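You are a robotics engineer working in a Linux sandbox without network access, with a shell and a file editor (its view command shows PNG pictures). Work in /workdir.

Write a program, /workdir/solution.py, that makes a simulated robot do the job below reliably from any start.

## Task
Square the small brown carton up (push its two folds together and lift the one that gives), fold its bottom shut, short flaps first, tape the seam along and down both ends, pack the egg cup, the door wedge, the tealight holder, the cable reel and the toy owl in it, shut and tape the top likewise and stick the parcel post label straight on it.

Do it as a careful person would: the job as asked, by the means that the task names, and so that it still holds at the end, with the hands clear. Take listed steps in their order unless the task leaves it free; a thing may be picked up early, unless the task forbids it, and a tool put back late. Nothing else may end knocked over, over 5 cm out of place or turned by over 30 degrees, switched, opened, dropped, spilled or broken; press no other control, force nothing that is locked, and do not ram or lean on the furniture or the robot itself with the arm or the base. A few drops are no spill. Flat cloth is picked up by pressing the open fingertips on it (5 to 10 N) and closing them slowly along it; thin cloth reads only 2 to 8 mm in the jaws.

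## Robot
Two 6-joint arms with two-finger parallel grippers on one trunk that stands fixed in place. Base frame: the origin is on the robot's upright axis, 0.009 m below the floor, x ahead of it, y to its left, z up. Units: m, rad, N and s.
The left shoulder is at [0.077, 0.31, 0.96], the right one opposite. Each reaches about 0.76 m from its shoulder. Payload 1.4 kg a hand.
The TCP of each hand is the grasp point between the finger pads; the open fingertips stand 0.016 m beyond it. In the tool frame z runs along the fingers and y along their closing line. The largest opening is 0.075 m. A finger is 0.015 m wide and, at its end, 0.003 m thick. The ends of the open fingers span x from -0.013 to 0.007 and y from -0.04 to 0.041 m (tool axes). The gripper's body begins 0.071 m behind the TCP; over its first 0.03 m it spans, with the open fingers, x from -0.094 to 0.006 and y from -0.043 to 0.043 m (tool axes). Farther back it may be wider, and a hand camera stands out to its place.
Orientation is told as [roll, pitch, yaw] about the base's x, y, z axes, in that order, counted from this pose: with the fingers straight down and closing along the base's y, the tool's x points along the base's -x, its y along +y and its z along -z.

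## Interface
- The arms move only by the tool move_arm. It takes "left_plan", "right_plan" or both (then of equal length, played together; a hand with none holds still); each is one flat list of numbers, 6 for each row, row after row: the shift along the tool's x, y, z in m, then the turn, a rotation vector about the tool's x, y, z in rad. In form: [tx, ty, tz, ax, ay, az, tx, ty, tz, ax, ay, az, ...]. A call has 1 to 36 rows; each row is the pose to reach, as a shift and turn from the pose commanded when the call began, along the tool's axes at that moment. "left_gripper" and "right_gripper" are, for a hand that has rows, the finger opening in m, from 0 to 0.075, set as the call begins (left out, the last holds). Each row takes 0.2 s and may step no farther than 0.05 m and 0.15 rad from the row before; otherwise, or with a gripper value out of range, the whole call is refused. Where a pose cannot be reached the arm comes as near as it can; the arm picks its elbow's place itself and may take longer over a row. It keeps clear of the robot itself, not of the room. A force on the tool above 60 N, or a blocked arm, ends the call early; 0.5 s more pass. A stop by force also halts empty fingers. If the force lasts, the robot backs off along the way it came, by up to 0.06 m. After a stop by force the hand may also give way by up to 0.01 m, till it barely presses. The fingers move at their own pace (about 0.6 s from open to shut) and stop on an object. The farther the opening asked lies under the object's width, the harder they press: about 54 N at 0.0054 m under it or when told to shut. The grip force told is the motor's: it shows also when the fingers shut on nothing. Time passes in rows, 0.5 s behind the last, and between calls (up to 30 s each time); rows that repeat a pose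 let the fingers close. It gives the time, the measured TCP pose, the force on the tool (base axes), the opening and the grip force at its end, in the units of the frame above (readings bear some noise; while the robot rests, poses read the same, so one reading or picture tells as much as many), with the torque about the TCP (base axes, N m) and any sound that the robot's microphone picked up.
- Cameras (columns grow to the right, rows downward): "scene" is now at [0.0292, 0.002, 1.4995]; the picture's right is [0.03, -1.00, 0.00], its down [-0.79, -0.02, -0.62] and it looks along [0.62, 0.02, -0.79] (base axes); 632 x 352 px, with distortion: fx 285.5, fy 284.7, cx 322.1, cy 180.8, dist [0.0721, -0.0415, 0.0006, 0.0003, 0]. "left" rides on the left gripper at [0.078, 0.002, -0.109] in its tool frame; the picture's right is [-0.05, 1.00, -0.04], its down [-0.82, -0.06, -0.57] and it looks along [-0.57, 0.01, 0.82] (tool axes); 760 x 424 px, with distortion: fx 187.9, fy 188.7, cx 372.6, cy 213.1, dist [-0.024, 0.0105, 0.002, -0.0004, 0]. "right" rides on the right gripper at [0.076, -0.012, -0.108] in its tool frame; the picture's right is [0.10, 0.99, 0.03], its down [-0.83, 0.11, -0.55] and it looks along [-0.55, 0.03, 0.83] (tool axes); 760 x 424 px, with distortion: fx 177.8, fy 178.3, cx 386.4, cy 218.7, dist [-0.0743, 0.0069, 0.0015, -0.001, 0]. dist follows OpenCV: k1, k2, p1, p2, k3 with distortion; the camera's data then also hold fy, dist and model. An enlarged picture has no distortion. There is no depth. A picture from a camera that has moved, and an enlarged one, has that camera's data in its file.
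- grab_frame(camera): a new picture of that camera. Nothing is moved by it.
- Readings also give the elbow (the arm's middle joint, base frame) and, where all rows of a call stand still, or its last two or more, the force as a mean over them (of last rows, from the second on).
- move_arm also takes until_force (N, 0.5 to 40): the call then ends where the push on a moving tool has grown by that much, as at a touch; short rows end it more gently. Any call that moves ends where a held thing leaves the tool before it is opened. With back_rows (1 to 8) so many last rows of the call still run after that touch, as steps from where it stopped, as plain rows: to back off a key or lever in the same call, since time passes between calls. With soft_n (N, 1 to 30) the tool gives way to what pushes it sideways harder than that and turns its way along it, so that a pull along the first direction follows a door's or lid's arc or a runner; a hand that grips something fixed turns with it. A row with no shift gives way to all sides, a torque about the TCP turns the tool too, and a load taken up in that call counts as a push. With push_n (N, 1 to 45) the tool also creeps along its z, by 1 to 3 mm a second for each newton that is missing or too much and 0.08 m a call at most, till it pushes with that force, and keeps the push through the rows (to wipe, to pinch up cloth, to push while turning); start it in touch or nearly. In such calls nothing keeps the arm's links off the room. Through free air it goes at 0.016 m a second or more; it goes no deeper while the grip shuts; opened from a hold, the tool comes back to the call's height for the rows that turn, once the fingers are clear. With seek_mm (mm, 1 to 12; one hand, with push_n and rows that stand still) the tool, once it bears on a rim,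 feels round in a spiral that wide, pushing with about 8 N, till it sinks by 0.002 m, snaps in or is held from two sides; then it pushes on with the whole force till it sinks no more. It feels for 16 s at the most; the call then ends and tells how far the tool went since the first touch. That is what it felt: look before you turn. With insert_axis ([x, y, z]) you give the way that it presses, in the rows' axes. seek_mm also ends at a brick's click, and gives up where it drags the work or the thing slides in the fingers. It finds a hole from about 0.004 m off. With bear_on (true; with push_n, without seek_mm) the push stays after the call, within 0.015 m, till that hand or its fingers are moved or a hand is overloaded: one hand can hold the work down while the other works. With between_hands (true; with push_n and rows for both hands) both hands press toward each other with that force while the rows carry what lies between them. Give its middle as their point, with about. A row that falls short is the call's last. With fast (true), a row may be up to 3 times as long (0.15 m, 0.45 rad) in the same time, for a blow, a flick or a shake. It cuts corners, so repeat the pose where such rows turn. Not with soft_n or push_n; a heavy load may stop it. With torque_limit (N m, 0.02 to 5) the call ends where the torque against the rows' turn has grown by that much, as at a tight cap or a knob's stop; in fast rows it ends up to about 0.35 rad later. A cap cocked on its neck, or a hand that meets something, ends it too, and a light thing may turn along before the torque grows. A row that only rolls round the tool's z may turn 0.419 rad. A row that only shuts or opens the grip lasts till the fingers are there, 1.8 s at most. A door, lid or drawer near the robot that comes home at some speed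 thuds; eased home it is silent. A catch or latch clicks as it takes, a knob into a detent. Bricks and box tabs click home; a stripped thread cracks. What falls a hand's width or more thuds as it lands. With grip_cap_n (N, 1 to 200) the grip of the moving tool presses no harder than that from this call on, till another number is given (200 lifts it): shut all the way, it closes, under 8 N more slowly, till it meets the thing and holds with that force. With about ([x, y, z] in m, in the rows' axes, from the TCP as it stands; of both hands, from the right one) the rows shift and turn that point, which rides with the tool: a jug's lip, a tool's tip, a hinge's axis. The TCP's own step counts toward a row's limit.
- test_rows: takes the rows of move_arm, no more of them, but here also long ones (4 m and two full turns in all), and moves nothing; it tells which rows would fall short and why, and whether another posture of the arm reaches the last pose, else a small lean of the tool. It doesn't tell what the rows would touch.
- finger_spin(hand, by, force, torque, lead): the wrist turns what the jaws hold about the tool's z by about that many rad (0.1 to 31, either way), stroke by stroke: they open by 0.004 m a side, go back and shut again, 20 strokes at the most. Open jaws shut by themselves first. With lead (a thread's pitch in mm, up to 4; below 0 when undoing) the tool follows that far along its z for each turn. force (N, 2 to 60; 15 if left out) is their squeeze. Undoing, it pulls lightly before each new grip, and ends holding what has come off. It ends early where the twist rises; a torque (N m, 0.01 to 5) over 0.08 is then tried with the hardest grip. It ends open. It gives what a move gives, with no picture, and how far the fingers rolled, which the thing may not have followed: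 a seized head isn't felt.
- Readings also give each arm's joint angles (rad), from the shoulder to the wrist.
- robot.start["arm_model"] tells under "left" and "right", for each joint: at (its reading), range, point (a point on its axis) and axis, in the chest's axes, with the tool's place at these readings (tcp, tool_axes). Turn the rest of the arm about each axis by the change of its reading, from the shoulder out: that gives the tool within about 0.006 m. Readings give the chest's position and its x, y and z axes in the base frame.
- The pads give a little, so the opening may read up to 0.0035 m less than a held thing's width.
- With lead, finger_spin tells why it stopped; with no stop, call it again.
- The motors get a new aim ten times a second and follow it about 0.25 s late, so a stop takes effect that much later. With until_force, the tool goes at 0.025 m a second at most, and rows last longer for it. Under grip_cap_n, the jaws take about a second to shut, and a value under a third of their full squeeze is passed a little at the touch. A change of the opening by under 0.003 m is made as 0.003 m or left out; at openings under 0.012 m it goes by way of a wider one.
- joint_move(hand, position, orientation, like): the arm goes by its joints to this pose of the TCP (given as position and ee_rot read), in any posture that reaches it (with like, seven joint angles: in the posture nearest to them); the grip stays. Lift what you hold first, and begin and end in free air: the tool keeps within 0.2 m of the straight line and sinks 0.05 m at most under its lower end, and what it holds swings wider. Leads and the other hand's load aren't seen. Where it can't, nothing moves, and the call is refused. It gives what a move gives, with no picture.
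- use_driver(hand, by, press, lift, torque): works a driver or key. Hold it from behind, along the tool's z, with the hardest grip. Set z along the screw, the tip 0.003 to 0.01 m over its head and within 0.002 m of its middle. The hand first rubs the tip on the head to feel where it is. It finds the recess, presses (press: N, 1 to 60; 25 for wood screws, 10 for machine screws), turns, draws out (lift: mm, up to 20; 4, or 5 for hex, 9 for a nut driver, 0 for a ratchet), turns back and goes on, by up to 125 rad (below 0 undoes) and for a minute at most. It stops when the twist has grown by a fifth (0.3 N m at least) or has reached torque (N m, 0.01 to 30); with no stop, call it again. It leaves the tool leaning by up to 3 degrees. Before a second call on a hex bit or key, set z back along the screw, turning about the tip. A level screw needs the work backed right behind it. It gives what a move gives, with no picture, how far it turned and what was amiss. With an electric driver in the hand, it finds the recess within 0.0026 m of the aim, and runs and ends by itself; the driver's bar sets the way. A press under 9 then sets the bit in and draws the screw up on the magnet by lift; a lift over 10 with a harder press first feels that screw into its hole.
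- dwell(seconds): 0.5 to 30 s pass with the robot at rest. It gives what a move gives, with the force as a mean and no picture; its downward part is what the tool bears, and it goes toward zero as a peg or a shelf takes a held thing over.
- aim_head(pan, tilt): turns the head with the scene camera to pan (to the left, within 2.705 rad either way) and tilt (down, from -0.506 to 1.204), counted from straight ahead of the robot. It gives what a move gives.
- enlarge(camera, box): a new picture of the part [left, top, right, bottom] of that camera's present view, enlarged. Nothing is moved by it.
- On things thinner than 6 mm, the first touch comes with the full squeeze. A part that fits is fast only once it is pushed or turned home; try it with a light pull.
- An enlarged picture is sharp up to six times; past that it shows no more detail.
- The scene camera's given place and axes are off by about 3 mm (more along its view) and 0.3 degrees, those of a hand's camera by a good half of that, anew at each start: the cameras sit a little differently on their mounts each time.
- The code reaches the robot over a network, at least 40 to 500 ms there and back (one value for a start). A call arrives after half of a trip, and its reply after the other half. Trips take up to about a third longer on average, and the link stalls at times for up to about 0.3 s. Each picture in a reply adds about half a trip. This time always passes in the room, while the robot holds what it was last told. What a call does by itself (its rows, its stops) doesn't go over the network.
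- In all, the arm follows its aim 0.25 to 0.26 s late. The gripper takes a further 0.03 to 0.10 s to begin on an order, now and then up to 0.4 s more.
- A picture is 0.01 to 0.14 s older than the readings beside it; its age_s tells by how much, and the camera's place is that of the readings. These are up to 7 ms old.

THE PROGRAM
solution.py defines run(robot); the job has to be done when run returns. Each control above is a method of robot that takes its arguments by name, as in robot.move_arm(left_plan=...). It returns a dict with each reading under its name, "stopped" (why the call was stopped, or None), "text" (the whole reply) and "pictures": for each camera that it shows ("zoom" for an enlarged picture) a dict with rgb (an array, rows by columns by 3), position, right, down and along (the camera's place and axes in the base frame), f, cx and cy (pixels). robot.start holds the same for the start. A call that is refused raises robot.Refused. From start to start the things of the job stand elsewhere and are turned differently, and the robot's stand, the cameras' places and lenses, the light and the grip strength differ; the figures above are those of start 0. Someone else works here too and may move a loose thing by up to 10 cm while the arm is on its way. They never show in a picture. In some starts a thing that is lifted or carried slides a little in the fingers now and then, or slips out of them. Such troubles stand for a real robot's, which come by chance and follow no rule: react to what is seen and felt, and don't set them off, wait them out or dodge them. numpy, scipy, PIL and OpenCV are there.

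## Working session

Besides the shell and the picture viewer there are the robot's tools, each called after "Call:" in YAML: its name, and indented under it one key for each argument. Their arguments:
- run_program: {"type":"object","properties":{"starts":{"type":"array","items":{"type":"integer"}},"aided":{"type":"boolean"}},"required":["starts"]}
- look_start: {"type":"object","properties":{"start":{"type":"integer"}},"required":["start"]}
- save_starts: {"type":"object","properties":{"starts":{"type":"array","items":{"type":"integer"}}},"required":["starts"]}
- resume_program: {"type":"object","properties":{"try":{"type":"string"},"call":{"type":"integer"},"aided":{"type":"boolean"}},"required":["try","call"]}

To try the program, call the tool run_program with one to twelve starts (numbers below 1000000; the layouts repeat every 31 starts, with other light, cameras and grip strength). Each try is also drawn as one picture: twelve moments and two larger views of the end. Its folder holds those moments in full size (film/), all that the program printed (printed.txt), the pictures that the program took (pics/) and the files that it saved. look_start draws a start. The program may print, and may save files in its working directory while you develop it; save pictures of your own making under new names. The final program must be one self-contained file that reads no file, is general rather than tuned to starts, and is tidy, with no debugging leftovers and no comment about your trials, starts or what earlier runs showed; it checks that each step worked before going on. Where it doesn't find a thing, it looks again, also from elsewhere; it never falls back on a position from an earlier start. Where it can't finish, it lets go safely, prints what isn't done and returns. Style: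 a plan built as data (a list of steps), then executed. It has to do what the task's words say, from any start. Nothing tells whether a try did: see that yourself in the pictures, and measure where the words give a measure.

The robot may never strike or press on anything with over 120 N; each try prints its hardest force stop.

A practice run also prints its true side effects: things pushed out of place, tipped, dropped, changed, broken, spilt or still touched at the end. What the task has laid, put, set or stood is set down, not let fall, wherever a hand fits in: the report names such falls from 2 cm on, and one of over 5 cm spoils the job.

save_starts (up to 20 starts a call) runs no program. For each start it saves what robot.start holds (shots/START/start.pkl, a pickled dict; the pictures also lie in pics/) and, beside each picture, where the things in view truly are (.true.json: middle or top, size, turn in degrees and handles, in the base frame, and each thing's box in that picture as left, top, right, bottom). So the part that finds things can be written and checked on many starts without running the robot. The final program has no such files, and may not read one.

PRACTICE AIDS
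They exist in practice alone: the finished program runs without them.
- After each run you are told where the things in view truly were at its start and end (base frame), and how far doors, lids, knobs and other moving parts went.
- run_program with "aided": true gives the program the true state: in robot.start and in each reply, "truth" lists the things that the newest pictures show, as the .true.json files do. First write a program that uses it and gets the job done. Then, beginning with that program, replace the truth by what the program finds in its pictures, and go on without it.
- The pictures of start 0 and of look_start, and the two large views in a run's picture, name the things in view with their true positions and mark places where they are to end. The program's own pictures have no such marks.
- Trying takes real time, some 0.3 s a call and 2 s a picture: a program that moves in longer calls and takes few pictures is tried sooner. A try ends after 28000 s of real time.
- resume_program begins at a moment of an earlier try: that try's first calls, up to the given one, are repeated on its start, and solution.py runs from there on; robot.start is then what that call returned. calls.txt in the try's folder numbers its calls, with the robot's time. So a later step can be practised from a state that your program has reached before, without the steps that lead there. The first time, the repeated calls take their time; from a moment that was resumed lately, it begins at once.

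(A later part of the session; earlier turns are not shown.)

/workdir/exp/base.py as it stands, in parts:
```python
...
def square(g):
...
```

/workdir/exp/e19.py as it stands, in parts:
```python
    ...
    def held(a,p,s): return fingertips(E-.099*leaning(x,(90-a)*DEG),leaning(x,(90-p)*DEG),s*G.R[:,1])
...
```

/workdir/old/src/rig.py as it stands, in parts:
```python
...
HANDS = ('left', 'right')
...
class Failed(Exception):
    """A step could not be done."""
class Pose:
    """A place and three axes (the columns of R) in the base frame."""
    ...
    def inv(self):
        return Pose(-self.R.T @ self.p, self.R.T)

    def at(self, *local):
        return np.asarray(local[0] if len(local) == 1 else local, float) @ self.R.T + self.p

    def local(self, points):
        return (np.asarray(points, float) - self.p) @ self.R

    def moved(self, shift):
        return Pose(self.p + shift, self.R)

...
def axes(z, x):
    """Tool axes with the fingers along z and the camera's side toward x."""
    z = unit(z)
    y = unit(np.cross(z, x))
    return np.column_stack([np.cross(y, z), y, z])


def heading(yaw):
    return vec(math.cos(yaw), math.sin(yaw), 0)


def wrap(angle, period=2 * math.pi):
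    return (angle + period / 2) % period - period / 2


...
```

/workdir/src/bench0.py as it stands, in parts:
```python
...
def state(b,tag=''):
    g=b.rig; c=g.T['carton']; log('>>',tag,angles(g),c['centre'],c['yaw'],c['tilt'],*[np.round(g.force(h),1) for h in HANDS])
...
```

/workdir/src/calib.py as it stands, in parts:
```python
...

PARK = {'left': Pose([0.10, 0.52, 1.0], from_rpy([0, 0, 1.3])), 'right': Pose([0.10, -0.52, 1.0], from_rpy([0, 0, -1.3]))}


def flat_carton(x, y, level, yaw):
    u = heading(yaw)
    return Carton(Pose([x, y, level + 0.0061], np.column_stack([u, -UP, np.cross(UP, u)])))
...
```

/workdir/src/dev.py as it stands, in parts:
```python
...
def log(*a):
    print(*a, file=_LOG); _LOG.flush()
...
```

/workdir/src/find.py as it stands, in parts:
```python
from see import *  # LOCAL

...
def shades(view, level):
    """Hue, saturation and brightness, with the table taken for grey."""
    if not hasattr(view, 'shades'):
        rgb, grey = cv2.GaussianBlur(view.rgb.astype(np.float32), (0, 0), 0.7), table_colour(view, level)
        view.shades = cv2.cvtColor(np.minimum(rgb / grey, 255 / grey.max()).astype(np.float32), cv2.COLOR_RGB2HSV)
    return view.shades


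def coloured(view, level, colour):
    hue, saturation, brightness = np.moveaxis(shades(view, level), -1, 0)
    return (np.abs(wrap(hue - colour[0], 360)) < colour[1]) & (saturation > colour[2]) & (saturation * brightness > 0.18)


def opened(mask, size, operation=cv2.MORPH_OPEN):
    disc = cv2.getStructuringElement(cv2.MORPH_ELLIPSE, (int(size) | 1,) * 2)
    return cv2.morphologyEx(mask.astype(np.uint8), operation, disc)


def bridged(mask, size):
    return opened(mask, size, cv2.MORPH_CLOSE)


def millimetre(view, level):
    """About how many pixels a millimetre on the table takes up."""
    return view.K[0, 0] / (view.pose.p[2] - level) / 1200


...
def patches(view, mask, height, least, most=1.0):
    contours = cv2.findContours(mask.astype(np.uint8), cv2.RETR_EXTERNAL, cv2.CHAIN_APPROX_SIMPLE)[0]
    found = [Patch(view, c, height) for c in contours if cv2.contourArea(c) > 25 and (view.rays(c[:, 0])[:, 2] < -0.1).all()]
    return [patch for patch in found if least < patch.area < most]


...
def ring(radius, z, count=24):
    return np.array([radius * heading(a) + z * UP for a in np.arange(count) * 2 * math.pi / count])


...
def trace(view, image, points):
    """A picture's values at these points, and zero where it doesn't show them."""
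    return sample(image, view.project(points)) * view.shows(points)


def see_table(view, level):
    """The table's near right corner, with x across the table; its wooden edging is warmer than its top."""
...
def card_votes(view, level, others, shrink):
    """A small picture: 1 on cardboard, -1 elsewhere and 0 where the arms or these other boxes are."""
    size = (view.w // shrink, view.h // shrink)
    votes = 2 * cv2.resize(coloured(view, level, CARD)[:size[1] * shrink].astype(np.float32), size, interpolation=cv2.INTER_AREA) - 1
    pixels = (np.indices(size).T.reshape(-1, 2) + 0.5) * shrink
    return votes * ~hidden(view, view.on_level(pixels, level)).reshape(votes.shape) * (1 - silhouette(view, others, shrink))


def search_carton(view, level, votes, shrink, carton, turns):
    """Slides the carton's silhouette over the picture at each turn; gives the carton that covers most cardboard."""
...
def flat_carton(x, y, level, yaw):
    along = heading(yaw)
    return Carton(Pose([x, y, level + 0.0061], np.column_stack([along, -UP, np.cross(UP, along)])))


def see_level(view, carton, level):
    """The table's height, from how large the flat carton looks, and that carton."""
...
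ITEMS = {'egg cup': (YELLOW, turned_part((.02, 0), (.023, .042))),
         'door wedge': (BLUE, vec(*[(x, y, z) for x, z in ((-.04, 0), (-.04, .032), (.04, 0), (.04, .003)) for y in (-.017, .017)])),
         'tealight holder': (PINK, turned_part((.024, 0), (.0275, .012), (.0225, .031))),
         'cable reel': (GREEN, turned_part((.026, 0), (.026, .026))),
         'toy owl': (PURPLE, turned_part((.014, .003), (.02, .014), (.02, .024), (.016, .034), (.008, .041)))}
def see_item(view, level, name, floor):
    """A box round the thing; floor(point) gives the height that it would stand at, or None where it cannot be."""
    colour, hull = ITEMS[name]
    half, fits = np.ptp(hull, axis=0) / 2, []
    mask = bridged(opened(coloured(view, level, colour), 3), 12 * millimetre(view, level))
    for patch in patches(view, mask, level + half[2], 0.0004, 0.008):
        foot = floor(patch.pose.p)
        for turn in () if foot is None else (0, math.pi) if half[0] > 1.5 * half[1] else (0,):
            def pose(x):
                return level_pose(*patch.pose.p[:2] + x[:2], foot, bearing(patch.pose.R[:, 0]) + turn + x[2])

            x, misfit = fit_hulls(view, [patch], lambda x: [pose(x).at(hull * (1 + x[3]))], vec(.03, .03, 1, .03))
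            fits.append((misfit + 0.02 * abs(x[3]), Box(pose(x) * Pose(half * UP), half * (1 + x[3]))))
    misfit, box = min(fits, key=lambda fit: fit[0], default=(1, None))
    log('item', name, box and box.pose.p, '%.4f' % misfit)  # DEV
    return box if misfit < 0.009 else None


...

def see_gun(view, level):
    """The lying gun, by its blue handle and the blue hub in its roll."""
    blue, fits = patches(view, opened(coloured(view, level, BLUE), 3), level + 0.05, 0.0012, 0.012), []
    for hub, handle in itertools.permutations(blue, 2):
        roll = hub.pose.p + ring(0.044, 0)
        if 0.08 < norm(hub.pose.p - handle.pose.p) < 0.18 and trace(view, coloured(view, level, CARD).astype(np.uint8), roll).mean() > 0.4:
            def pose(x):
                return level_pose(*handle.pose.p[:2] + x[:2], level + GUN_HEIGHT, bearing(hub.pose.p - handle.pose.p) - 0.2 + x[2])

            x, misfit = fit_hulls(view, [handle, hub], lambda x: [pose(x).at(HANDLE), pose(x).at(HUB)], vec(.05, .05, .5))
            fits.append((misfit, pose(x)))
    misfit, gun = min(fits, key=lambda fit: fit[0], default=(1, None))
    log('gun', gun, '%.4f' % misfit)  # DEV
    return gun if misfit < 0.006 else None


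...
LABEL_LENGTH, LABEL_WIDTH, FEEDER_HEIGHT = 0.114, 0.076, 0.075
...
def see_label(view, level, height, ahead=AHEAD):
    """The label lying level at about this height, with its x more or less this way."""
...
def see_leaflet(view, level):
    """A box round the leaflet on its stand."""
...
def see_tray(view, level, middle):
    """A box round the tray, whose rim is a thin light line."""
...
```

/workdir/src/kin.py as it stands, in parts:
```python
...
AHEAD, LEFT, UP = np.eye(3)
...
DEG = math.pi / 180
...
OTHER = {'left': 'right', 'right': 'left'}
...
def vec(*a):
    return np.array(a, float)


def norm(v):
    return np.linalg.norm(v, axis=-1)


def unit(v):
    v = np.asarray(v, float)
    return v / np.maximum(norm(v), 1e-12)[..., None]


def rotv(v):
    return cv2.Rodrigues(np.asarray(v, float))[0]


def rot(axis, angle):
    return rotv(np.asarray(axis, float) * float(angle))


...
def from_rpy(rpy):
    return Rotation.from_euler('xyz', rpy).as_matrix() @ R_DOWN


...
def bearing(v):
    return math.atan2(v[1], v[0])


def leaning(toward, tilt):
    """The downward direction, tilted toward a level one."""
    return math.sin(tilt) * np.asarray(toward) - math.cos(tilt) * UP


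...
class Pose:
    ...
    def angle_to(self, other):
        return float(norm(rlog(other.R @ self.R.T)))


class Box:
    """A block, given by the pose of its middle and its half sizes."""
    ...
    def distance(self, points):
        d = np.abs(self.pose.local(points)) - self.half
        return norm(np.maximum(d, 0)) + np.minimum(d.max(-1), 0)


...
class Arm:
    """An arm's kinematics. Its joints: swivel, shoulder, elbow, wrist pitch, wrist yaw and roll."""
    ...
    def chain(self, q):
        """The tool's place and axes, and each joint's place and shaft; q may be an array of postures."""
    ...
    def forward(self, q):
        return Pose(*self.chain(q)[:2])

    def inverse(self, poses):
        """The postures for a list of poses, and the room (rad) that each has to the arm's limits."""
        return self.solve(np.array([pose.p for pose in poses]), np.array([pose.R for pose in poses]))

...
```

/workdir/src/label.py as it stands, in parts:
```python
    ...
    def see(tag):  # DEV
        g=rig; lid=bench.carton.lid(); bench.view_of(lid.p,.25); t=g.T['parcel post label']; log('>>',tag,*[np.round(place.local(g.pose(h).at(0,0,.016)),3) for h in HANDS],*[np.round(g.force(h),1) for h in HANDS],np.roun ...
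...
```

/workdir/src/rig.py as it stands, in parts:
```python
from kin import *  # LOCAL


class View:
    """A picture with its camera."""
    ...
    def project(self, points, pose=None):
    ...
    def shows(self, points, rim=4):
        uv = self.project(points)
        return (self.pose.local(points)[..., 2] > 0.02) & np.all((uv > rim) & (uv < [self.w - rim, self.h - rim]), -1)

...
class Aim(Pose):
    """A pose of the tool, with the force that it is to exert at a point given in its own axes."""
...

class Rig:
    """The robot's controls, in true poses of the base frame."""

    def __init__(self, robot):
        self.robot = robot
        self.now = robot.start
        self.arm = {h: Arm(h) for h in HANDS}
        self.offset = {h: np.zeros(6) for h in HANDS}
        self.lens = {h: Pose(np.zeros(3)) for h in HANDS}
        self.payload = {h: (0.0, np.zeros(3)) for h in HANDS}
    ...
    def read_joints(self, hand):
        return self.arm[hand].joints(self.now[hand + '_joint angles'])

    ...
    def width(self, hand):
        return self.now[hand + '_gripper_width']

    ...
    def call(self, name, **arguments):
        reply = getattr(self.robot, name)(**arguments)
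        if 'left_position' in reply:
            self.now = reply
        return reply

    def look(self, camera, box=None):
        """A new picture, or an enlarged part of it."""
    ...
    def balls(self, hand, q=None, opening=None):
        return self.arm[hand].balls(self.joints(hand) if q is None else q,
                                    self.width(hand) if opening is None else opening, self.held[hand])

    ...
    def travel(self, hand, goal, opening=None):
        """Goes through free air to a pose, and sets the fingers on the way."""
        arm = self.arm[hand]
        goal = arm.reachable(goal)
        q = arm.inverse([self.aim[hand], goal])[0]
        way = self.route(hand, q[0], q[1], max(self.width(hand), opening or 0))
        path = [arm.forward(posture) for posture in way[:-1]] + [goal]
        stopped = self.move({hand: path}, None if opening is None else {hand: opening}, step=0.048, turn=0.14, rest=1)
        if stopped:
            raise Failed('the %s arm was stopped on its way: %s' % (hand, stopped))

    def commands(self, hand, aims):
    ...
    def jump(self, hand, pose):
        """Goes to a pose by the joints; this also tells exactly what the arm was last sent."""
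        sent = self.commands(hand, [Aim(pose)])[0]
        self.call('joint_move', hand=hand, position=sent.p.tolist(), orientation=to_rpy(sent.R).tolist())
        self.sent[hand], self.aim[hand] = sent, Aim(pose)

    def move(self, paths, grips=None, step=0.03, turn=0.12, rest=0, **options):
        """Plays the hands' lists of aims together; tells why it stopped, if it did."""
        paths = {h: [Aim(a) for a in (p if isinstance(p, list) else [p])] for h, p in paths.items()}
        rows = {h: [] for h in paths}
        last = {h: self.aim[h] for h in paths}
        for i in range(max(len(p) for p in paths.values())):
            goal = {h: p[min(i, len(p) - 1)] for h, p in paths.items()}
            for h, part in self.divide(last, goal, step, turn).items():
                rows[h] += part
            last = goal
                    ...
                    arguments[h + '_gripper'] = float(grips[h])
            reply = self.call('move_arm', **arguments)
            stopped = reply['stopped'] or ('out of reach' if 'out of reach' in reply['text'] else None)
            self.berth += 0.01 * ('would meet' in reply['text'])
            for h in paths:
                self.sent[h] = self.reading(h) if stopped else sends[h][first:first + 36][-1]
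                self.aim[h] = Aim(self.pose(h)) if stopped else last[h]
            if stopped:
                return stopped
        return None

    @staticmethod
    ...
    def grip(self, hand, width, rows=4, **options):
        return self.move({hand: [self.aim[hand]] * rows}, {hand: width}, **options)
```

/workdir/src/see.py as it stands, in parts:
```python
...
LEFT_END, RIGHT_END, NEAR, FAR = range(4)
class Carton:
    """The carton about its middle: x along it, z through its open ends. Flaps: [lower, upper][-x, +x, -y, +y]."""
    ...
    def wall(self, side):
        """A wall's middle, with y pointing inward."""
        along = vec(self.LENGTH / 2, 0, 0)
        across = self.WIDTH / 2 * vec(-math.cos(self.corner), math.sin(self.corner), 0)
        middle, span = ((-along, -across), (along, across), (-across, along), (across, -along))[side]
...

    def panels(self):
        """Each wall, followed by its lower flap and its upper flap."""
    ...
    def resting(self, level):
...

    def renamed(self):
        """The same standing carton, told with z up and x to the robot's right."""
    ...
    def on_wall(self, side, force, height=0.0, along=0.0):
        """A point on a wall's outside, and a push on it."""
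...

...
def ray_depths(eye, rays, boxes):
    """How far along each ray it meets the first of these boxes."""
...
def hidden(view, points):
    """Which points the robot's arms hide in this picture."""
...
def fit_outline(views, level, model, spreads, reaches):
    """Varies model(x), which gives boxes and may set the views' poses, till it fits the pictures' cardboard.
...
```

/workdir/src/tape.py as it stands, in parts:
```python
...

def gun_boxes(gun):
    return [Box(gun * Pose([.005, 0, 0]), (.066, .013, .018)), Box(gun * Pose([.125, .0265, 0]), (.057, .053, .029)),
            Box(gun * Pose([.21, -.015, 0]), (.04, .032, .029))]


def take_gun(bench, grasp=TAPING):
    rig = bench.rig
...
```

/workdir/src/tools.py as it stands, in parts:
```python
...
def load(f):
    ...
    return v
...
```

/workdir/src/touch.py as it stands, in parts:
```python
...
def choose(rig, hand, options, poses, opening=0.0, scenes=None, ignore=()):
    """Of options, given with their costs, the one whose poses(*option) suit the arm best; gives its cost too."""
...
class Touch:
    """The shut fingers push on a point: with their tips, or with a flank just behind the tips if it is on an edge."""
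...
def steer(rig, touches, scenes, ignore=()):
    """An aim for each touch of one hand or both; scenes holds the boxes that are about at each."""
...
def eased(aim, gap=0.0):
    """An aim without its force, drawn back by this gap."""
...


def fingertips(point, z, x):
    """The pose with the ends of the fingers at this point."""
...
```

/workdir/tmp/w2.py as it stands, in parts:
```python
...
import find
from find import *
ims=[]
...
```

```bash
cd /workdir && mkdir -p old/ctx6 && cp src/*.py old/ctx6/ && python3 - <<'E'
s=open('src/rig.py').read()
s=s.replace("""        reply = getattr(self.robot, name)(**arguments)
        if 'left""","""        try:
            reply = getattr(self.robot, name)(**arguments)
        except self.robot.Refused as refusal:
            raise Failed('%s was refused: %s' % (name, refusal)) from None
        if 'left""")
s=s.replace("""        stopped = self.move({hand: path}, None if opening is None else {hand: opening}, step=0.048, turn=0.14, rest=1)
        if stopped:
            raise Failed('the %s arm was stopped on its way: %s' % (hand, stopped))
""","""        self.move({hand: path}, None if opening is None else {hand: opening}, step=0.048, turn=0.14, rest=1)
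""")
s=s.replace('''"""Plays the hands' lists of aims together; tells why it stopped, if it did."""''','''"""Plays the hands' lists of aims together."""''')
s=s.replace("""                return stopped
        return None
""","""                raise Failed('the move was stopped: %s' % stopped)
""")
s=s.replace("""        return self.move({hand: [self.aim[hand]] * rows}, {hand: width}, **options)
""","""        self.move({hand: [self.aim[hand]] * rows}, {hand: width}, **options)

    def wait(self, seconds):
        calls = math.ceil(seconds / 30)
        for _ in range(calls):
            self.call('dwell', seconds=max(0.5, seconds / calls))

    def park(self, *hands):
        for hand in hands or [h for h in HANDS if self.held[h] is None]:
            if norm(self.aim[hand].p - PARK[hand].p) > 0.02:
                self.travel(hand, PARK[hand])
""")
s=s.replace('''class Rig:
''','''PARK = {'left': Pose([0.10, 0.52, 1.0], from_rpy([0, 0, 1.3])), 'right': Pose([0.10, -0.52, 1.0], from_rpy([0, 0, -1.3]))}


class Rig:
''')
s=s.replace("from kin import *  # LOCAL\n","from kin import *  # LOCAL\n\n# ---------------------------------------------------------------- the robot\n")
open('src/rig.py','w').write(s)

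s=open('src/find.py').read()
s=s.replace("""    mask = bridged(opened(coloured(view, level, colour), 3), 12 * millimetre(view, level))
    for patch in patches(view, mask, level + half[2], 0.0004, 0.008):
""","""    masks = [bridged(opened(coloured(view, level, colour + vec(0, 0, more)), 3), 12 * millimetre(view, level)) for more in (0, 0.12)]
    for patch in (patch for mask in masks for patch in patches(view, mask, level + half[2], 0.0004, 0.008)):
""")
s+='''

def taped_share(view, level, points, across):
    """At how many of these points on the carton there is tape, which is of a deeper colour than the card beside it."""
    saturation = cv2.GaussianBlur(shades(view, level)[..., 1], (0, 0), 1.5)
    on, beside = (trace(view, saturation, points[:, None] + vec(*offsets)[:, None] * across)
                  for offsets in ((-0.006, 0.006), (-0.06, 0.06)))
    log('tape', np.round(on.min(1) - beside.min(1), 2))  # DEV
    return (on.min(1) - beside.min(1) > 0.1).mean()
'''
open('src/find.py','w').write(s)
s=open('src/touch.py').read()
s=s.replace("from see import *","from find import *")
s+='''

def viewing_postures(rig, hand, points, side=UP, boxes=()):
    """Postures, best first, in which the hand's camera sees these points from near by and from about this side."""
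    arm, start, middle = rig.arm[hand], rig.robot.start, points.mean(0)
    view = View(start['pictures'][hand])
    mount = Pose(start[hand + '_position'], from_rpy(start[hand + '_ee_rot'])).inv() * view.pose
    postures = np.random.default_rng(0).uniform([-1.3, -.5, .8, -1.3, -1.3, -1.8], [1.3, 1.1, 2.6, 1.3, 1.3, 1.8], (60000, 6))
    p, R = arm.chain(postures)[:2]
    away = p + R @ mount.p - middle
    postures = postures[(norm(away) < 0.5) & (unit(away) @ side > 0.55 + 0.3 * bool(boxes)) & ((unit(away) * R[..., 2]).sum(1) < -0.4)][:1500]
    rated = []
    for q in postures[rig.room(hand, postures) > 0.05] if len(postures) else ():
        view.pose, view.arms = arm.forward(q) * mount, rig.balls(hand, q)
        seen = view.shows(points, 15) & ~hidden(view, points) & (ray_depths(view.pose.p, points - view.pose.p, boxes) > 0.97)
        rated.append((seen.mean() - norm(view.pose.p - middle), q))
    if len(rated) < 6:
        raise Failed('the %s hand finds no place to look from' % hand)
    log('viewing', hand, len(rated), '%.2f' % max(r[0] for r in rated))  # DEV
    return np.array([q for _, q in sorted(rated, key=lambda r: -r[0])])
'''
open('src/touch.py','w').write(s)
E
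cat > src/bench.py <<'E'
from touch import *  # LOCAL

# ---------------------------------------------------------------- what is known of the table


class Bench:
    """The table and the things on it, as the head's camera places them."""

    def __init__(self, rig):
        self.rig = rig
        self.items, self.packed = {}, []
        self.load = dict.fromkeys(HANDS)
        self.wide = self.view = self.level = self.table = self.tray = self.spot = self.packing_spot = None
        self.carton = self.shapes = self.gun = self.gun_home = self.grasp = self.label = self.label_grip = None
        self.attempt = 0

    def view_of(self, point, half):
        """An enlarged picture from the head, this far (rad) to either side of a point."""
        wide = self.wide
        reach = min(half * wide.K[0, 0], wide.w / 2 - 1) * vec(1, wide.h / wide.w)
        middle = np.clip(wide.project(point), reach, vec(wide.w, wide.h) - reach)
        self.view = self.rig.look('scene', [*middle - reach, *middle + reach])
        return self.view

    def overview(self):
        return self.view_of(self.wide.pose.at(0, 0, 1), 0.8)

    def hand_view(self, hand, points, side=UP, boxes=()):
        rig = self.rig
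        rig.travel(hand, rig.arm[hand].forward(viewing_postures(rig, hand, points, side, boxes)[0]))
        return rig.look(hand)

    def seek(self, name, see, place, half, hand=None):
        """Looks where a thing should be, then all over the table with the arms aside, then through the free hands."""
        found = hand and see(self.rig.look(hand)) or see(self.view_of(place, half))
        if not found:
            self.rig.park()
            found = see(self.view_of(place, half)) or see(self.overview())
            found = found and (see(self.view_of(getattr(found, 'pose', found).p, half)) or found)
        for hand, y in zip(HANDS, (0.1, -0.45)):
            if not found and self.load[hand] is None:
                found = see(self.hand_view(hand, ring(0.2, 0) + vec(self.table.at(0.2, 0.65, 0)[0], y, self.level)))
                self.rig.park(hand)
        if not found:
            raise Failed('the %s is not to be seen' % name)
        return found

    def find_table(self):
        """Turns the head till it sees the flat carton, whose size tells the table's height."""
        guess = self.rig.now['chest position'][2] - 0.22
        for pan in (-0.3, 0.1, -0.7):
            self.rig.call('aim_head', pan=pan, tilt=1.0)
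            self.wide = self.rig.look('scene')
            view = self.overview()
            carton = search_carton(view, guess, card_votes(view, guess, [], 4), 4, flat_carton(0.5, 0, guess, -90 * DEG), range(-80, 90, 10))
            found = see_level(self.view_of(carton.pose.p, 0.42), carton, guess)
            if found:
                self.level, self.table = found[0], see_table(self.wide, found[0])
                self.rig.obstacles['table'] = [Box(self.table * Pose([0.4, 0.66, -0.3]), (0.41, 0.68, 0.3))]
                self.rig.obstacles['back'] = [Box(self.table * Pose([0.7, 1.0, 0]), (0.21, 0.35, 0.08))]
                return self.expect(found[1])
        raise Failed('the carton is not to be seen')

    def expect(self, carton, *others):
        """The carton should be like this from now on, though it may turn out like one of the others."""
        self.carton = carton.renamed()
        self.shapes = [self.carton] + [other.renamed() for other in others]
        self.rig.obstacles['carton'] = carton.panels()

    def see_carton(self, view):
        others = [box for name in ('gun', 'leaflet', *ITEMS) for box in self.rig.obstacles.get(name, ())]
        return see_carton(view, self.level, others, self.shapes)

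    def find_carton(self):
        self.expect(self.seek('carton', self.see_carton, self.carton.pose.p, 0.42))
        compare(self)  # DEV
        return self.carton

    def confirm_carton(self):
        """Makes sure that the carton was not moved while the arms were on their way."""
        pose, seen = self.carton.pose, self.see_carton(self.view_of(self.carton.pose.p, 0.42))
        if seen and (norm(seen.pose.p - pose.p) > 0.012 or seen.pose.angle_to(pose) > 7 * DEG):
            self.expect(seen)
            raise Failed('the carton has been moved')

    def floor(self, point):
        """The height that a loose thing stands at there; None where none can be."""
        if self.rig.obstacles['table'][0].distance(point) > 0.04 or self.gun and self.load['right'] != 'gun' and \
                min(box.distance(point) for box in gun_boxes(self.gun)) < 0.015:
            return None
        return self.level + 0.004 * (self.tray is None or self.tray.distance(point) < 0.01)

    def find_item(self, name, hand=None):
        place = self.items[name].pose.p if name in self.items else self.table.at(0.2, 1.05, 0)
        item = self.seek(name, lambda view: see_item(view, self.level, name, self.floor), place, 0.3, hand)
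        self.items[name], self.rig.obstacles[name] = item, [item]
        return item

    def find_gun(self, hand=None):
        place = self.gun.at(0.07, 0, 0) if self.gun else self.table.at(0.25, 0.3, 0)
        self.gun = self.seek('tape gun', lambda view: see_gun(view, self.level), place, 0.35, hand)
        self.rig.obstacles['gun'] = gun_boxes(self.gun)
        return self.gun

    def find_label(self):
        place = self.label.p if self.label else self.table.at(0.4, 0.8, FEEDER_HEIGHT)
        self.label = self.seek('label', lambda view: see_label(view, self.level, self.level + FEEDER_HEIGHT), place, 0.22)
        self.rig.obstacles['feeder'] = [Box(self.label * Pose([0.026, 0, -FEEDER_HEIGHT / 2]), (0.06, 0.06, FEEDER_HEIGHT / 2))]
        return self.label

    def free_spot(self, wish, radius, inset, ignore=()):
        """The place nearest to this one that has so much room about it and lies so far from the table's edge."""
        steps = np.arange(-0.25, 0.25, 0.005)
        spots = np.array([(wish[0] + x, wish[1] + y, self.level + 0.012) for x in steps for y in steps])
        room = np.min([box.distance(spots) for name, boxes in self.rig.obstacles.items() if name not in ('table', *ignore) for box in boxes], 0)
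        lack = np.maximum(radius - room, 0) + np.maximum(inset - self.table.local(spots)[:, 0], 0)
        return spots[(norm(spots[:, :2] - wish[:2]) + 4 * lack).argmin(), :2]


def survey(bench):
    rig = bench.rig
    for hand in HANDS:
        rig.jump(hand, PARK[hand])
    bench.find_table()
    compare(bench, True)  # DEV
    rig.obstacles['leaflet'] = [see_leaflet(bench.wide, bench.level) or Box(bench.table * Pose([0.7, 0.5, 0]), (0.2, 0.3, 0.3))]
    bench.find_gun()
    bench.find_label()
    middle = np.mean([bench.find_item(name).pose.p for name in ITEMS], 0)
    bench.tray = see_tray(bench.view_of(middle, 0.3), bench.level, middle)
    rig.obstacles['tray'] = [bench.tray]
    bench.spot = bench.free_spot(vec(0.37, -0.19), 0.165, 0.105, ('carton', 'gun'))
    bench.packing_spot = bench.free_spot(vec(0.37, bench.spot[1] - 0.12), 0.15, 0.095, ('carton', 'gun'))
    log('table', bench.table, 'spots', bench.spot, bench.packing_spot)  # DEV


def fit_arm(hand, views, carton, level):
    """The joint offsets, shift and camera mount with which all these pictures show the carton where it is."""
    arm, boxes = Arm(hand), carton.panels()

    def model(x):
        arm.shift = x[6:9]
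        for view in views:
            view.pose = arm.forward(view.q + x[:6]) * Pose(x[9:12], rotv(x[12:])) * view.mount
            view.arms = arm.balls(view.q + x[:6], view.opening)
        return boxes

    spreads = vec(.008, .01, .012, .04, .025, .04, .012, .008, .01, .002, .002, .002, .003, .003, .003)
    return fit_outline(views, level, model, spreads, (0.2, 0.14, 0.08, 0.05, 0.03, 0.02, 0.015))


def calibrate(bench, hand):
    """Learns where the hand truly is, by looking at the flat carton in postures as unlike as can be."""
    rig, carton = bench.rig, bench.find_carton()
    rim = carton.pose.at([(u, 0, v) for u in np.linspace(-.185, .185, 7) for v in (-.125, .125)] +
                         [(u, 0, v) for u in (-.185, .185) for v in (-.09, -.03, .03, .09)])
    rig.obstacles['carton'] = [Box(bench.table * Pose([0.4, 0.66, 0]), (0.45, 0.7, 0.08))]
    postures, picked, views = viewing_postures(rig, hand, rim)[:100], [0], []
    while len(picked) < 6:
        picked.append(norm((postures[:, None] - postures[picked]) * [2, 2, 2, 1, 1, .7]).min(1).argmax())
    for q in sorted(postures[picked], key=lambda q: q[5]):
        rig.travel(hand, rig.arm[hand].forward(q))
        rig.wait(0.5)
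        views.append(rig.look(hand))
        views[-1].q, views[-1].opening = rig.read_joints(hand), rig.width(hand)
    rig.park(hand)
    bench.expect(carton)
    bench.confirm_carton()
    x, share = fit_arm(hand, views, carton, bench.level)
    log('calib', hand, np.round(x[:6] / DEG, 1), np.round(x[6:12] * 1000, 1), '%.2f' % share)  # DEV
    if share < 0.6:
        raise Failed('the %s hand does not find the carton where the head saw it' % hand)
    rig.offset[hand], rig.arm[hand].shift, rig.lens[hand] = x[:6], x[6:9], Pose(x[9:12], rotv(x[12:]))
    rig.aim[hand] = Aim(rig.pose(hand))
    rig.travel(hand, PARK[hand])
E
python3 - <<'E'
s=open('/workdir/src/find.py').read()
s=s.replace('''def see_gun(view, level):''','''def gun_boxes(gun):
    return [Box(gun * Pose([.005, 0, 0]), (.066, .013, .018)), Box(gun * Pose([.125, .0265, 0]), (.057, .053, .029)),
            Box(gun * Pose([.21, -.015, 0]), (.04, .032, .029))]


def see_gun(view, level):''')
open('/workdir/src/find.py','w').write(s)
E
rm src/calib.py src/bench0.py
cat > src/handle.py <<'E'
from bench import *  # LOCAL

# ---------------------------------------------------------------- squaring and moving the carton

ACROSS = -90 * DEG


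def slide(bench, goal):
    """Draws the flat carton over the table under the open fingertips."""
    rig, pose = bench.rig, bench.carton.pose
    ahead = np.cross(UP, pose.R[:, 0])
    start = fingertips(pose.p + 0.005 * UP, leaning(ahead, 20 * DEG), -ahead)
    end = goal.pose * pose.inv() * start
    rig.travel('right', start.moved(0.04 * UP), 0.075)
    bench.confirm_carton()
    bench.expect(goal)
    rig.move({'right': [start, Aim(start, -6 * UP)]}, step=0.01, rest=1)
    rig.move({'right': [Aim(end, -6 * UP)] * 3 + [end, end.moved(0.05 * UP)]}, step=0.012, turn=0.05)
    rig.park()
    bench.find_carton()


def square_up(bench):
    """Pushes the folds together, lifts the right one, and bends the walls past square till they stay square."""
    rig, goal = bench.rig, flat_carton(bench.spot[0] + 0.01, bench.spot[1] - 0.075, bench.level, ACROSS)
    for slack in (0.02, 0.025, 0.03):
        pose = bench.carton.pose
        if bench.carton.corner < 10 * DEG and (norm(pose.p - goal.pose.p) > slack or pose.angle_to(goal.pose) > 7 * slack):
            slide(bench, goal)
    flat, corner = bench.carton, bench.carton.corner / DEG
    along = heading(bearing(flat.pose.R[:, 0]))
    fold = np.r_[flat.wall(FAR).p[:2], bench.level] - Carton.LENGTH / 2 * along

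    def raised(angle):
        return Carton(Pose(fold + (0.11 + 0.075 * math.cos(angle * DEG)) * along, flat.pose.R), angle * DEG).resting(bench.level)

    def anvil(angle, slant, tilt):
        way = rot(UP, slant * DEG) @ along
        tilt += max(0, angle - 90) / 45 * (60 - tilt)
        return fingertips(fold - (0.003 + 0.007 * math.sin(slant * DEG)) * along + 0.002 * UP, leaning(way, tilt * DEG), np.cross(way, UP))

    def lifter(angle, slant):
        way = rot(UP, -slant * DEG) @ -along
        point = fold + (0.223 + angle * 5e-5) * along + max(0, angle - 60) * 1.2e-4 * UP + 0.15 * leaning(along, (90 + angle) * DEG)
        return fingertips(point, leaning(way, (35 + angle / 10) * DEG), np.cross(UP, way))

    def push(*stages):
        rig.move({'left': [Aim(anvil(angle, *left), 0.8 * force * along - (9 if angle < 60 else 4) * UP) for angle, force in stages],
                  'right': [Aim(lifter(angle, *right), -force * along) for angle, force in stages]}, step=0.01, rest=2)
        state(bench, (stages[-1], *[np.round((rig.pose(h).p - rig.aim[h].p) * 1000) for h in HANDS]))  # DEV
        if max(abs((rig.pose(h).p - rig.aim[h].p) @ along) for h in HANDS) > 0.028:
            raise Failed('a fingertip has slipped off its fold')

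    ignore = ('carton', 'arm', 'table')
    left, _ = choose(rig, 'left', {(slant, tilt): slant / 100 + abs(tilt - 40) / 40 for slant in range(0, 41, 10) for tilt in (30, 35, 40, 45)},
                     lambda *o: [anvil(2, *o).moved(-0.012 * along), anvil(135, *o)], 0, None, ignore)
    right, _ = choose(rig, 'right', {(slant,): slant / 100 for slant in range(0, 61, 10)},
                      lambda *o: [lifter(2, *o).moved(0.012 * along + 0.04 * UP)] + [lifter(a, *o) for a in (2, 45, 90, 135)], 0.01, None, ignore)
    first, inward = {'left': anvil(2, *left), 'right': lifter(corner, *right)}, {'left': 0.012 * along, 'right': -0.012 * along}
    bring(rig, {h: first[h].moved(0.04 * UP - inward[h]) for h in HANDS}, {'left': 0.0, 'right': 0.01})
    bench.confirm_carton()
    bench.expect(raised(88), flat, raised(25), raised(55))
    rig.move({h: [first[h].moved(-inward[h]), Aim(first[h].moved(-inward[h]), -2.2 * UP), Aim(first[h].moved(inward[h]), -2.2 * UP)]
              for h in HANDS} if corner < 10 else {h: first[h].moved(-inward[h]) for h in HANDS}, step=0.008, rest=1)
    if corner < 10:
        rig.move({'left': Aim(first['left'], 6 * along - 9 * UP), 'right': Aim(first['right'], -7 * along - 3 * UP)}, step=0.008, rest=2)
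        push((6, 10), (10, 13), (12, 17 + 2 * bench.attempt))
        push((20, 13), (30, 9))
        push((40, 6), (50, 4), (60, 2))
    peak = 128
    for _ in range(7):
        push(*[(angle, 1.5) for angle in np.linspace(max(corner, 60), min(peak, 135), 7)])
        rig.wait(min(4 * (peak - 135), 60))
        push(*[(angle, 0) for angle in np.linspace(min(peak, 135), 90, 5)])
        rig.move({'right': rig.aim['right'].moved(0.05 * along)}, rest=3)
        corner = (bench.see_carton(bench.view_of(bench.carton.pose.p, 0.42)) or bench.carton).corner / DEG
        state(bench, 'peak %.0f corner %.1f' % (peak, corner))  # DEV
        if not 60 < corner < 87.5:
            break
        peak += (90 - corner) / 0.75
    rig.move({h: rig.aim[h].moved(0.04 * UP - 2 * inward[h]) for h in HANDS})
    rig.park()
    if abs(bench.find_carton().corner - 90 * DEG) > 6 * DEG:
        raise Failed('the carton is not square')


def bring(rig, goals, openings=None):
    """Takes the hands to these poses, one after the other; a hand that is in the way makes room first."""
    for hand, goal in goals.items():
        opening = openings[hand] if openings else 0.0
        q = rig.arm[hand].inverse([goal])[0]
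        first = len(goals) == 2 and hand == next(iter(goals))
        if first and rig.room(hand, q, opening)[0] < min(0.03, rig.room(hand, q, opening, ['arm'])[0]):
            rig.park(OTHER[hand])
        rig.travel(hand, goal, opening)


def take_hold(bench, ways):
    """Comes to the first touch of each hand."""
    bring(bench.rig, {h: eased(way[0], 0.022) for h, way in ways.items()})
    bench.confirm_carton()
    bench.rig.move({h: [eased(way[0]), way[0]] for h, way in ways.items()}, step=0.012, turn=0.09, rest=1)


def let_off(rig, ways, gap=0.025):
    rig.move({h: [eased(way[-1]), eased(way[-1], gap)] for h, way in ways.items()}, step=0.012)


def shove(bench, spot, turn):
    """Slides and turns the standing carton on the table, between a fingertip on each of two walls."""
    rig, carton = bench.rig, bench.carton
    shift = np.r_[spot[:2] - carton.pose.p[:2], 0]
    shares = np.linspace(0, 1, 2 + int(max(abs(turn) / (18 * DEG), norm(shift) / 0.06)))
    cartons = [carton.at(carton.pose.turned(UP, s * turn).moved(s * shift)) for s in shares]
    halfway = carton.at(carton.pose.turned(UP, turn / 2))
    left = min(range(4), key=lambda side: halfway.on_wall(side, 1)[1][1])
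    touches = {h: [Touch(*c.on_wall(side, 5, 0.025)) for c in cartons] for h, side in zip(HANDS, (left, left ^ 1))}
    ways = steer(rig, touches, [c.panels() for c in cartons])
    take_hold(bench, ways)
    bench.expect(cartons[-1])
    rig.move(ways, step=0.012, turn=0.09, rest=2)
    let_off(rig, ways)
    bench.find_carton()


def set_carton(bench, spot, yaw=ACROSS, slack=0.02):
    """Brings the carton to this spot and turn by the shorter way."""
    for _ in range(5):
        pose = bench.carton.pose
        turn = wrap(yaw - bearing(pose.R[:, 0]), math.pi)
        if norm(spot[:2] - pose.p[:2]) < slack and abs(turn) < 5.5 * slack:
            return
        shove(bench, spot, turn)
        slack *= 1.2
    raise Failed('the carton does not stay where it is put')


def half_turn(bench):
    """Turns the carton till its taped end, passing on the robot's side, is on the left."""
    bench.find_carton()
    for _ in range(5):
        lid = bench.carton.lid()
        taped = max((1, -1), key=lambda end: taped_share(bench.view, bench.level, lid.at(np.outer((.05, .065, .08, .095), end * AHEAD)), lid.R[:, 1]))
        to_go = (bearing(taped * lid.R[:, 0]) / DEG - 30) % 360 - 60
        if to_go < 60:
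            return set_carton(bench, bench.spot)
        shove(bench, bench.spot, ((135 if to_go > 150 else 45) - to_go) * DEG)
        rig.park()
        bench.find_carton()
    raise Failed('the carton does not turn')


def lay_over(bench, spot):
    """Lifts the standing carton by a fingertip on each end wall, near the robot's side, so that its weight lays it over."""
    rig, carton = bench.rig, bench.carton
    axis, pivot = heading(bearing(carton.pose.R[:, 0])), vec(0, -0.052, -0.003)
    poses = []
    for share, angle, rise in ((0, 0, 0), (0.2, 12, 0.035), (0.5, 45, 0.07), (0.8, 80, 0.08), (0.9, 90, 0.04), (1, 90, 0.004)):
        turned = carton.pose.turned(axis, -angle * DEG, carton.pose.at(pivot))
        poses.append(turned.moved(np.r_[share * (spot[:2] - carton.pose.at(pivot)[:2]), rise]))
    touches = {hand: [Touch(pose.at(pivot - side * (Carton.LENGTH / 2 + Carton.BOARD) * AHEAD), 8.5 * side * axis)
                      for pose in poses] for hand, side in zip(HANDS, (1, -1))}
    ways = steer(rig, touches, [carton.at(pose).panels() for pose in poses])
    take_hold(bench, ways)
    bench.expect(carton.at(poses[-1]).resting(bench.level), carton)
    for k in range(1, len(poses)):
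        rig.move({h: ways[h][k] for h in HANDS}, step=0.008, turn=0.08, rest=1)
        state(bench, (k, [np.round((rig.pose(h).p - rig.aim[h].p) * 1000) for h in HANDS]))  # DEV
    let_off(rig, ways)
    bench.find_carton()


def stand_up(bench, spot):
    """Pinches the lying carton's upper flap on the robot's side and raises that end till the carton stands."""
    rig, carton = bench.rig, bench.carton
    axis = heading(bearing(carton.pose.R[:, 0]))
    ahead = np.cross(UP, axis)
    pinch = carton.pose.local(carton.pose.p - 0.108 * ahead + (Carton.WIDTH + Carton.BOARD) / 2 * UP)

    def raised(angle, lift=0.0):
        shift = min(1, angle / 55) * np.r_[spot[:2] - carton.pose.p[:2], 0] - 0.06 * math.sin(2 * angle * DEG) * ahead
        return carton.at(carton.pose.turned(axis, -angle * DEG).moved(shift)).resting(bench.level + lift)

    stages = {angle: raised(angle, 0.012 * (0 < angle < 90)).pose for angle in (0, 12, 25, 45, 60, 65, 70, 80, 90)}

    def poses(first, last, slant, side):
        def pinching(angle, pitch):
            along = rot(axis, -pitch * DEG) @ ahead
            return Pose(stages[angle].at(pinch), axes(math.cos(slant * DEG) * along + math.sin(slant * DEG) * axis, side * axis))

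        start, end = pinching(0, first), pinching(90, last)
        return [start.moved(-0.05 * ahead), start, pinching(first, first), pinching(45, 45), pinching(last, last),
                pinching(last, last).moved(-0.012 * UP), end, end.moved(0.05 * UP)]

    options = {(first, last, slant, side): (first + 90 - last) / 100 + abs(slant) / 200 for first in (0, 12, 25)
               for last in (60, 65, 70, 80) for slant in range(-50, 51, 10) for side in (1, -1) if slant * side <= 20}
    picks = {h: choose(rig, h, options, poses, 0.04, None, ('carton', 'arm')) for h in HANDS}
    hand = min(picks, key=lambda h: picks[h][1])
    way = poses(*picks[hand][0])
    rig.park(OTHER[hand])
    rig.travel(hand, way[0], 0.05)
    bench.confirm_carton()
    bench.expect(raised(90), carton)
    rig.move({hand: way[1]}, step=0.015, rest=1)
    rig.grip(hand, 0, 6, grip_cap_n=25)
    rig.move({hand: way[2:6]}, step=0.012, turn=0.08, rest=2)
    state(bench, rig.width(hand))  # DEV
    rig.grip(hand, 0.05)
    rig.move({hand: way[6]}, step=0.008, rest=2)
    rig.move({hand: way[7]}, step=0.015)
    rig.park()
    if abs(bench.find_carton().pose.R[2, 2]) < 0.9:
        raise Failed('the carton does not stand')


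def stand_bottom_up(bench):
    if abs(bench.carton.pose.R[2, 2]) < 0.9:
        stand_up(bench, bench.spot + (0.015, 0))


def turn_over(bench):
    if bench.carton.pose.R[2, 2] > 0.9 and bench.carton.flaps[1, FAR] > 45 * DEG:
        set_carton(bench, bench.spot, ACROSS, 0.03)
        lay_over(bench, 0.6 * bench.spot + 0.4 * bench.packing_spot + (0.01, 0))
    if abs(bench.carton.pose.R[2, 2]) < 0.9:
        stand_up(bench, bench.packing_spot + (0.01, 0))
    if bench.carton.flaps[1, FAR] > 45 * DEG:
        raise Failed('the carton has not turned over')
E
```

```text
(no output)
```

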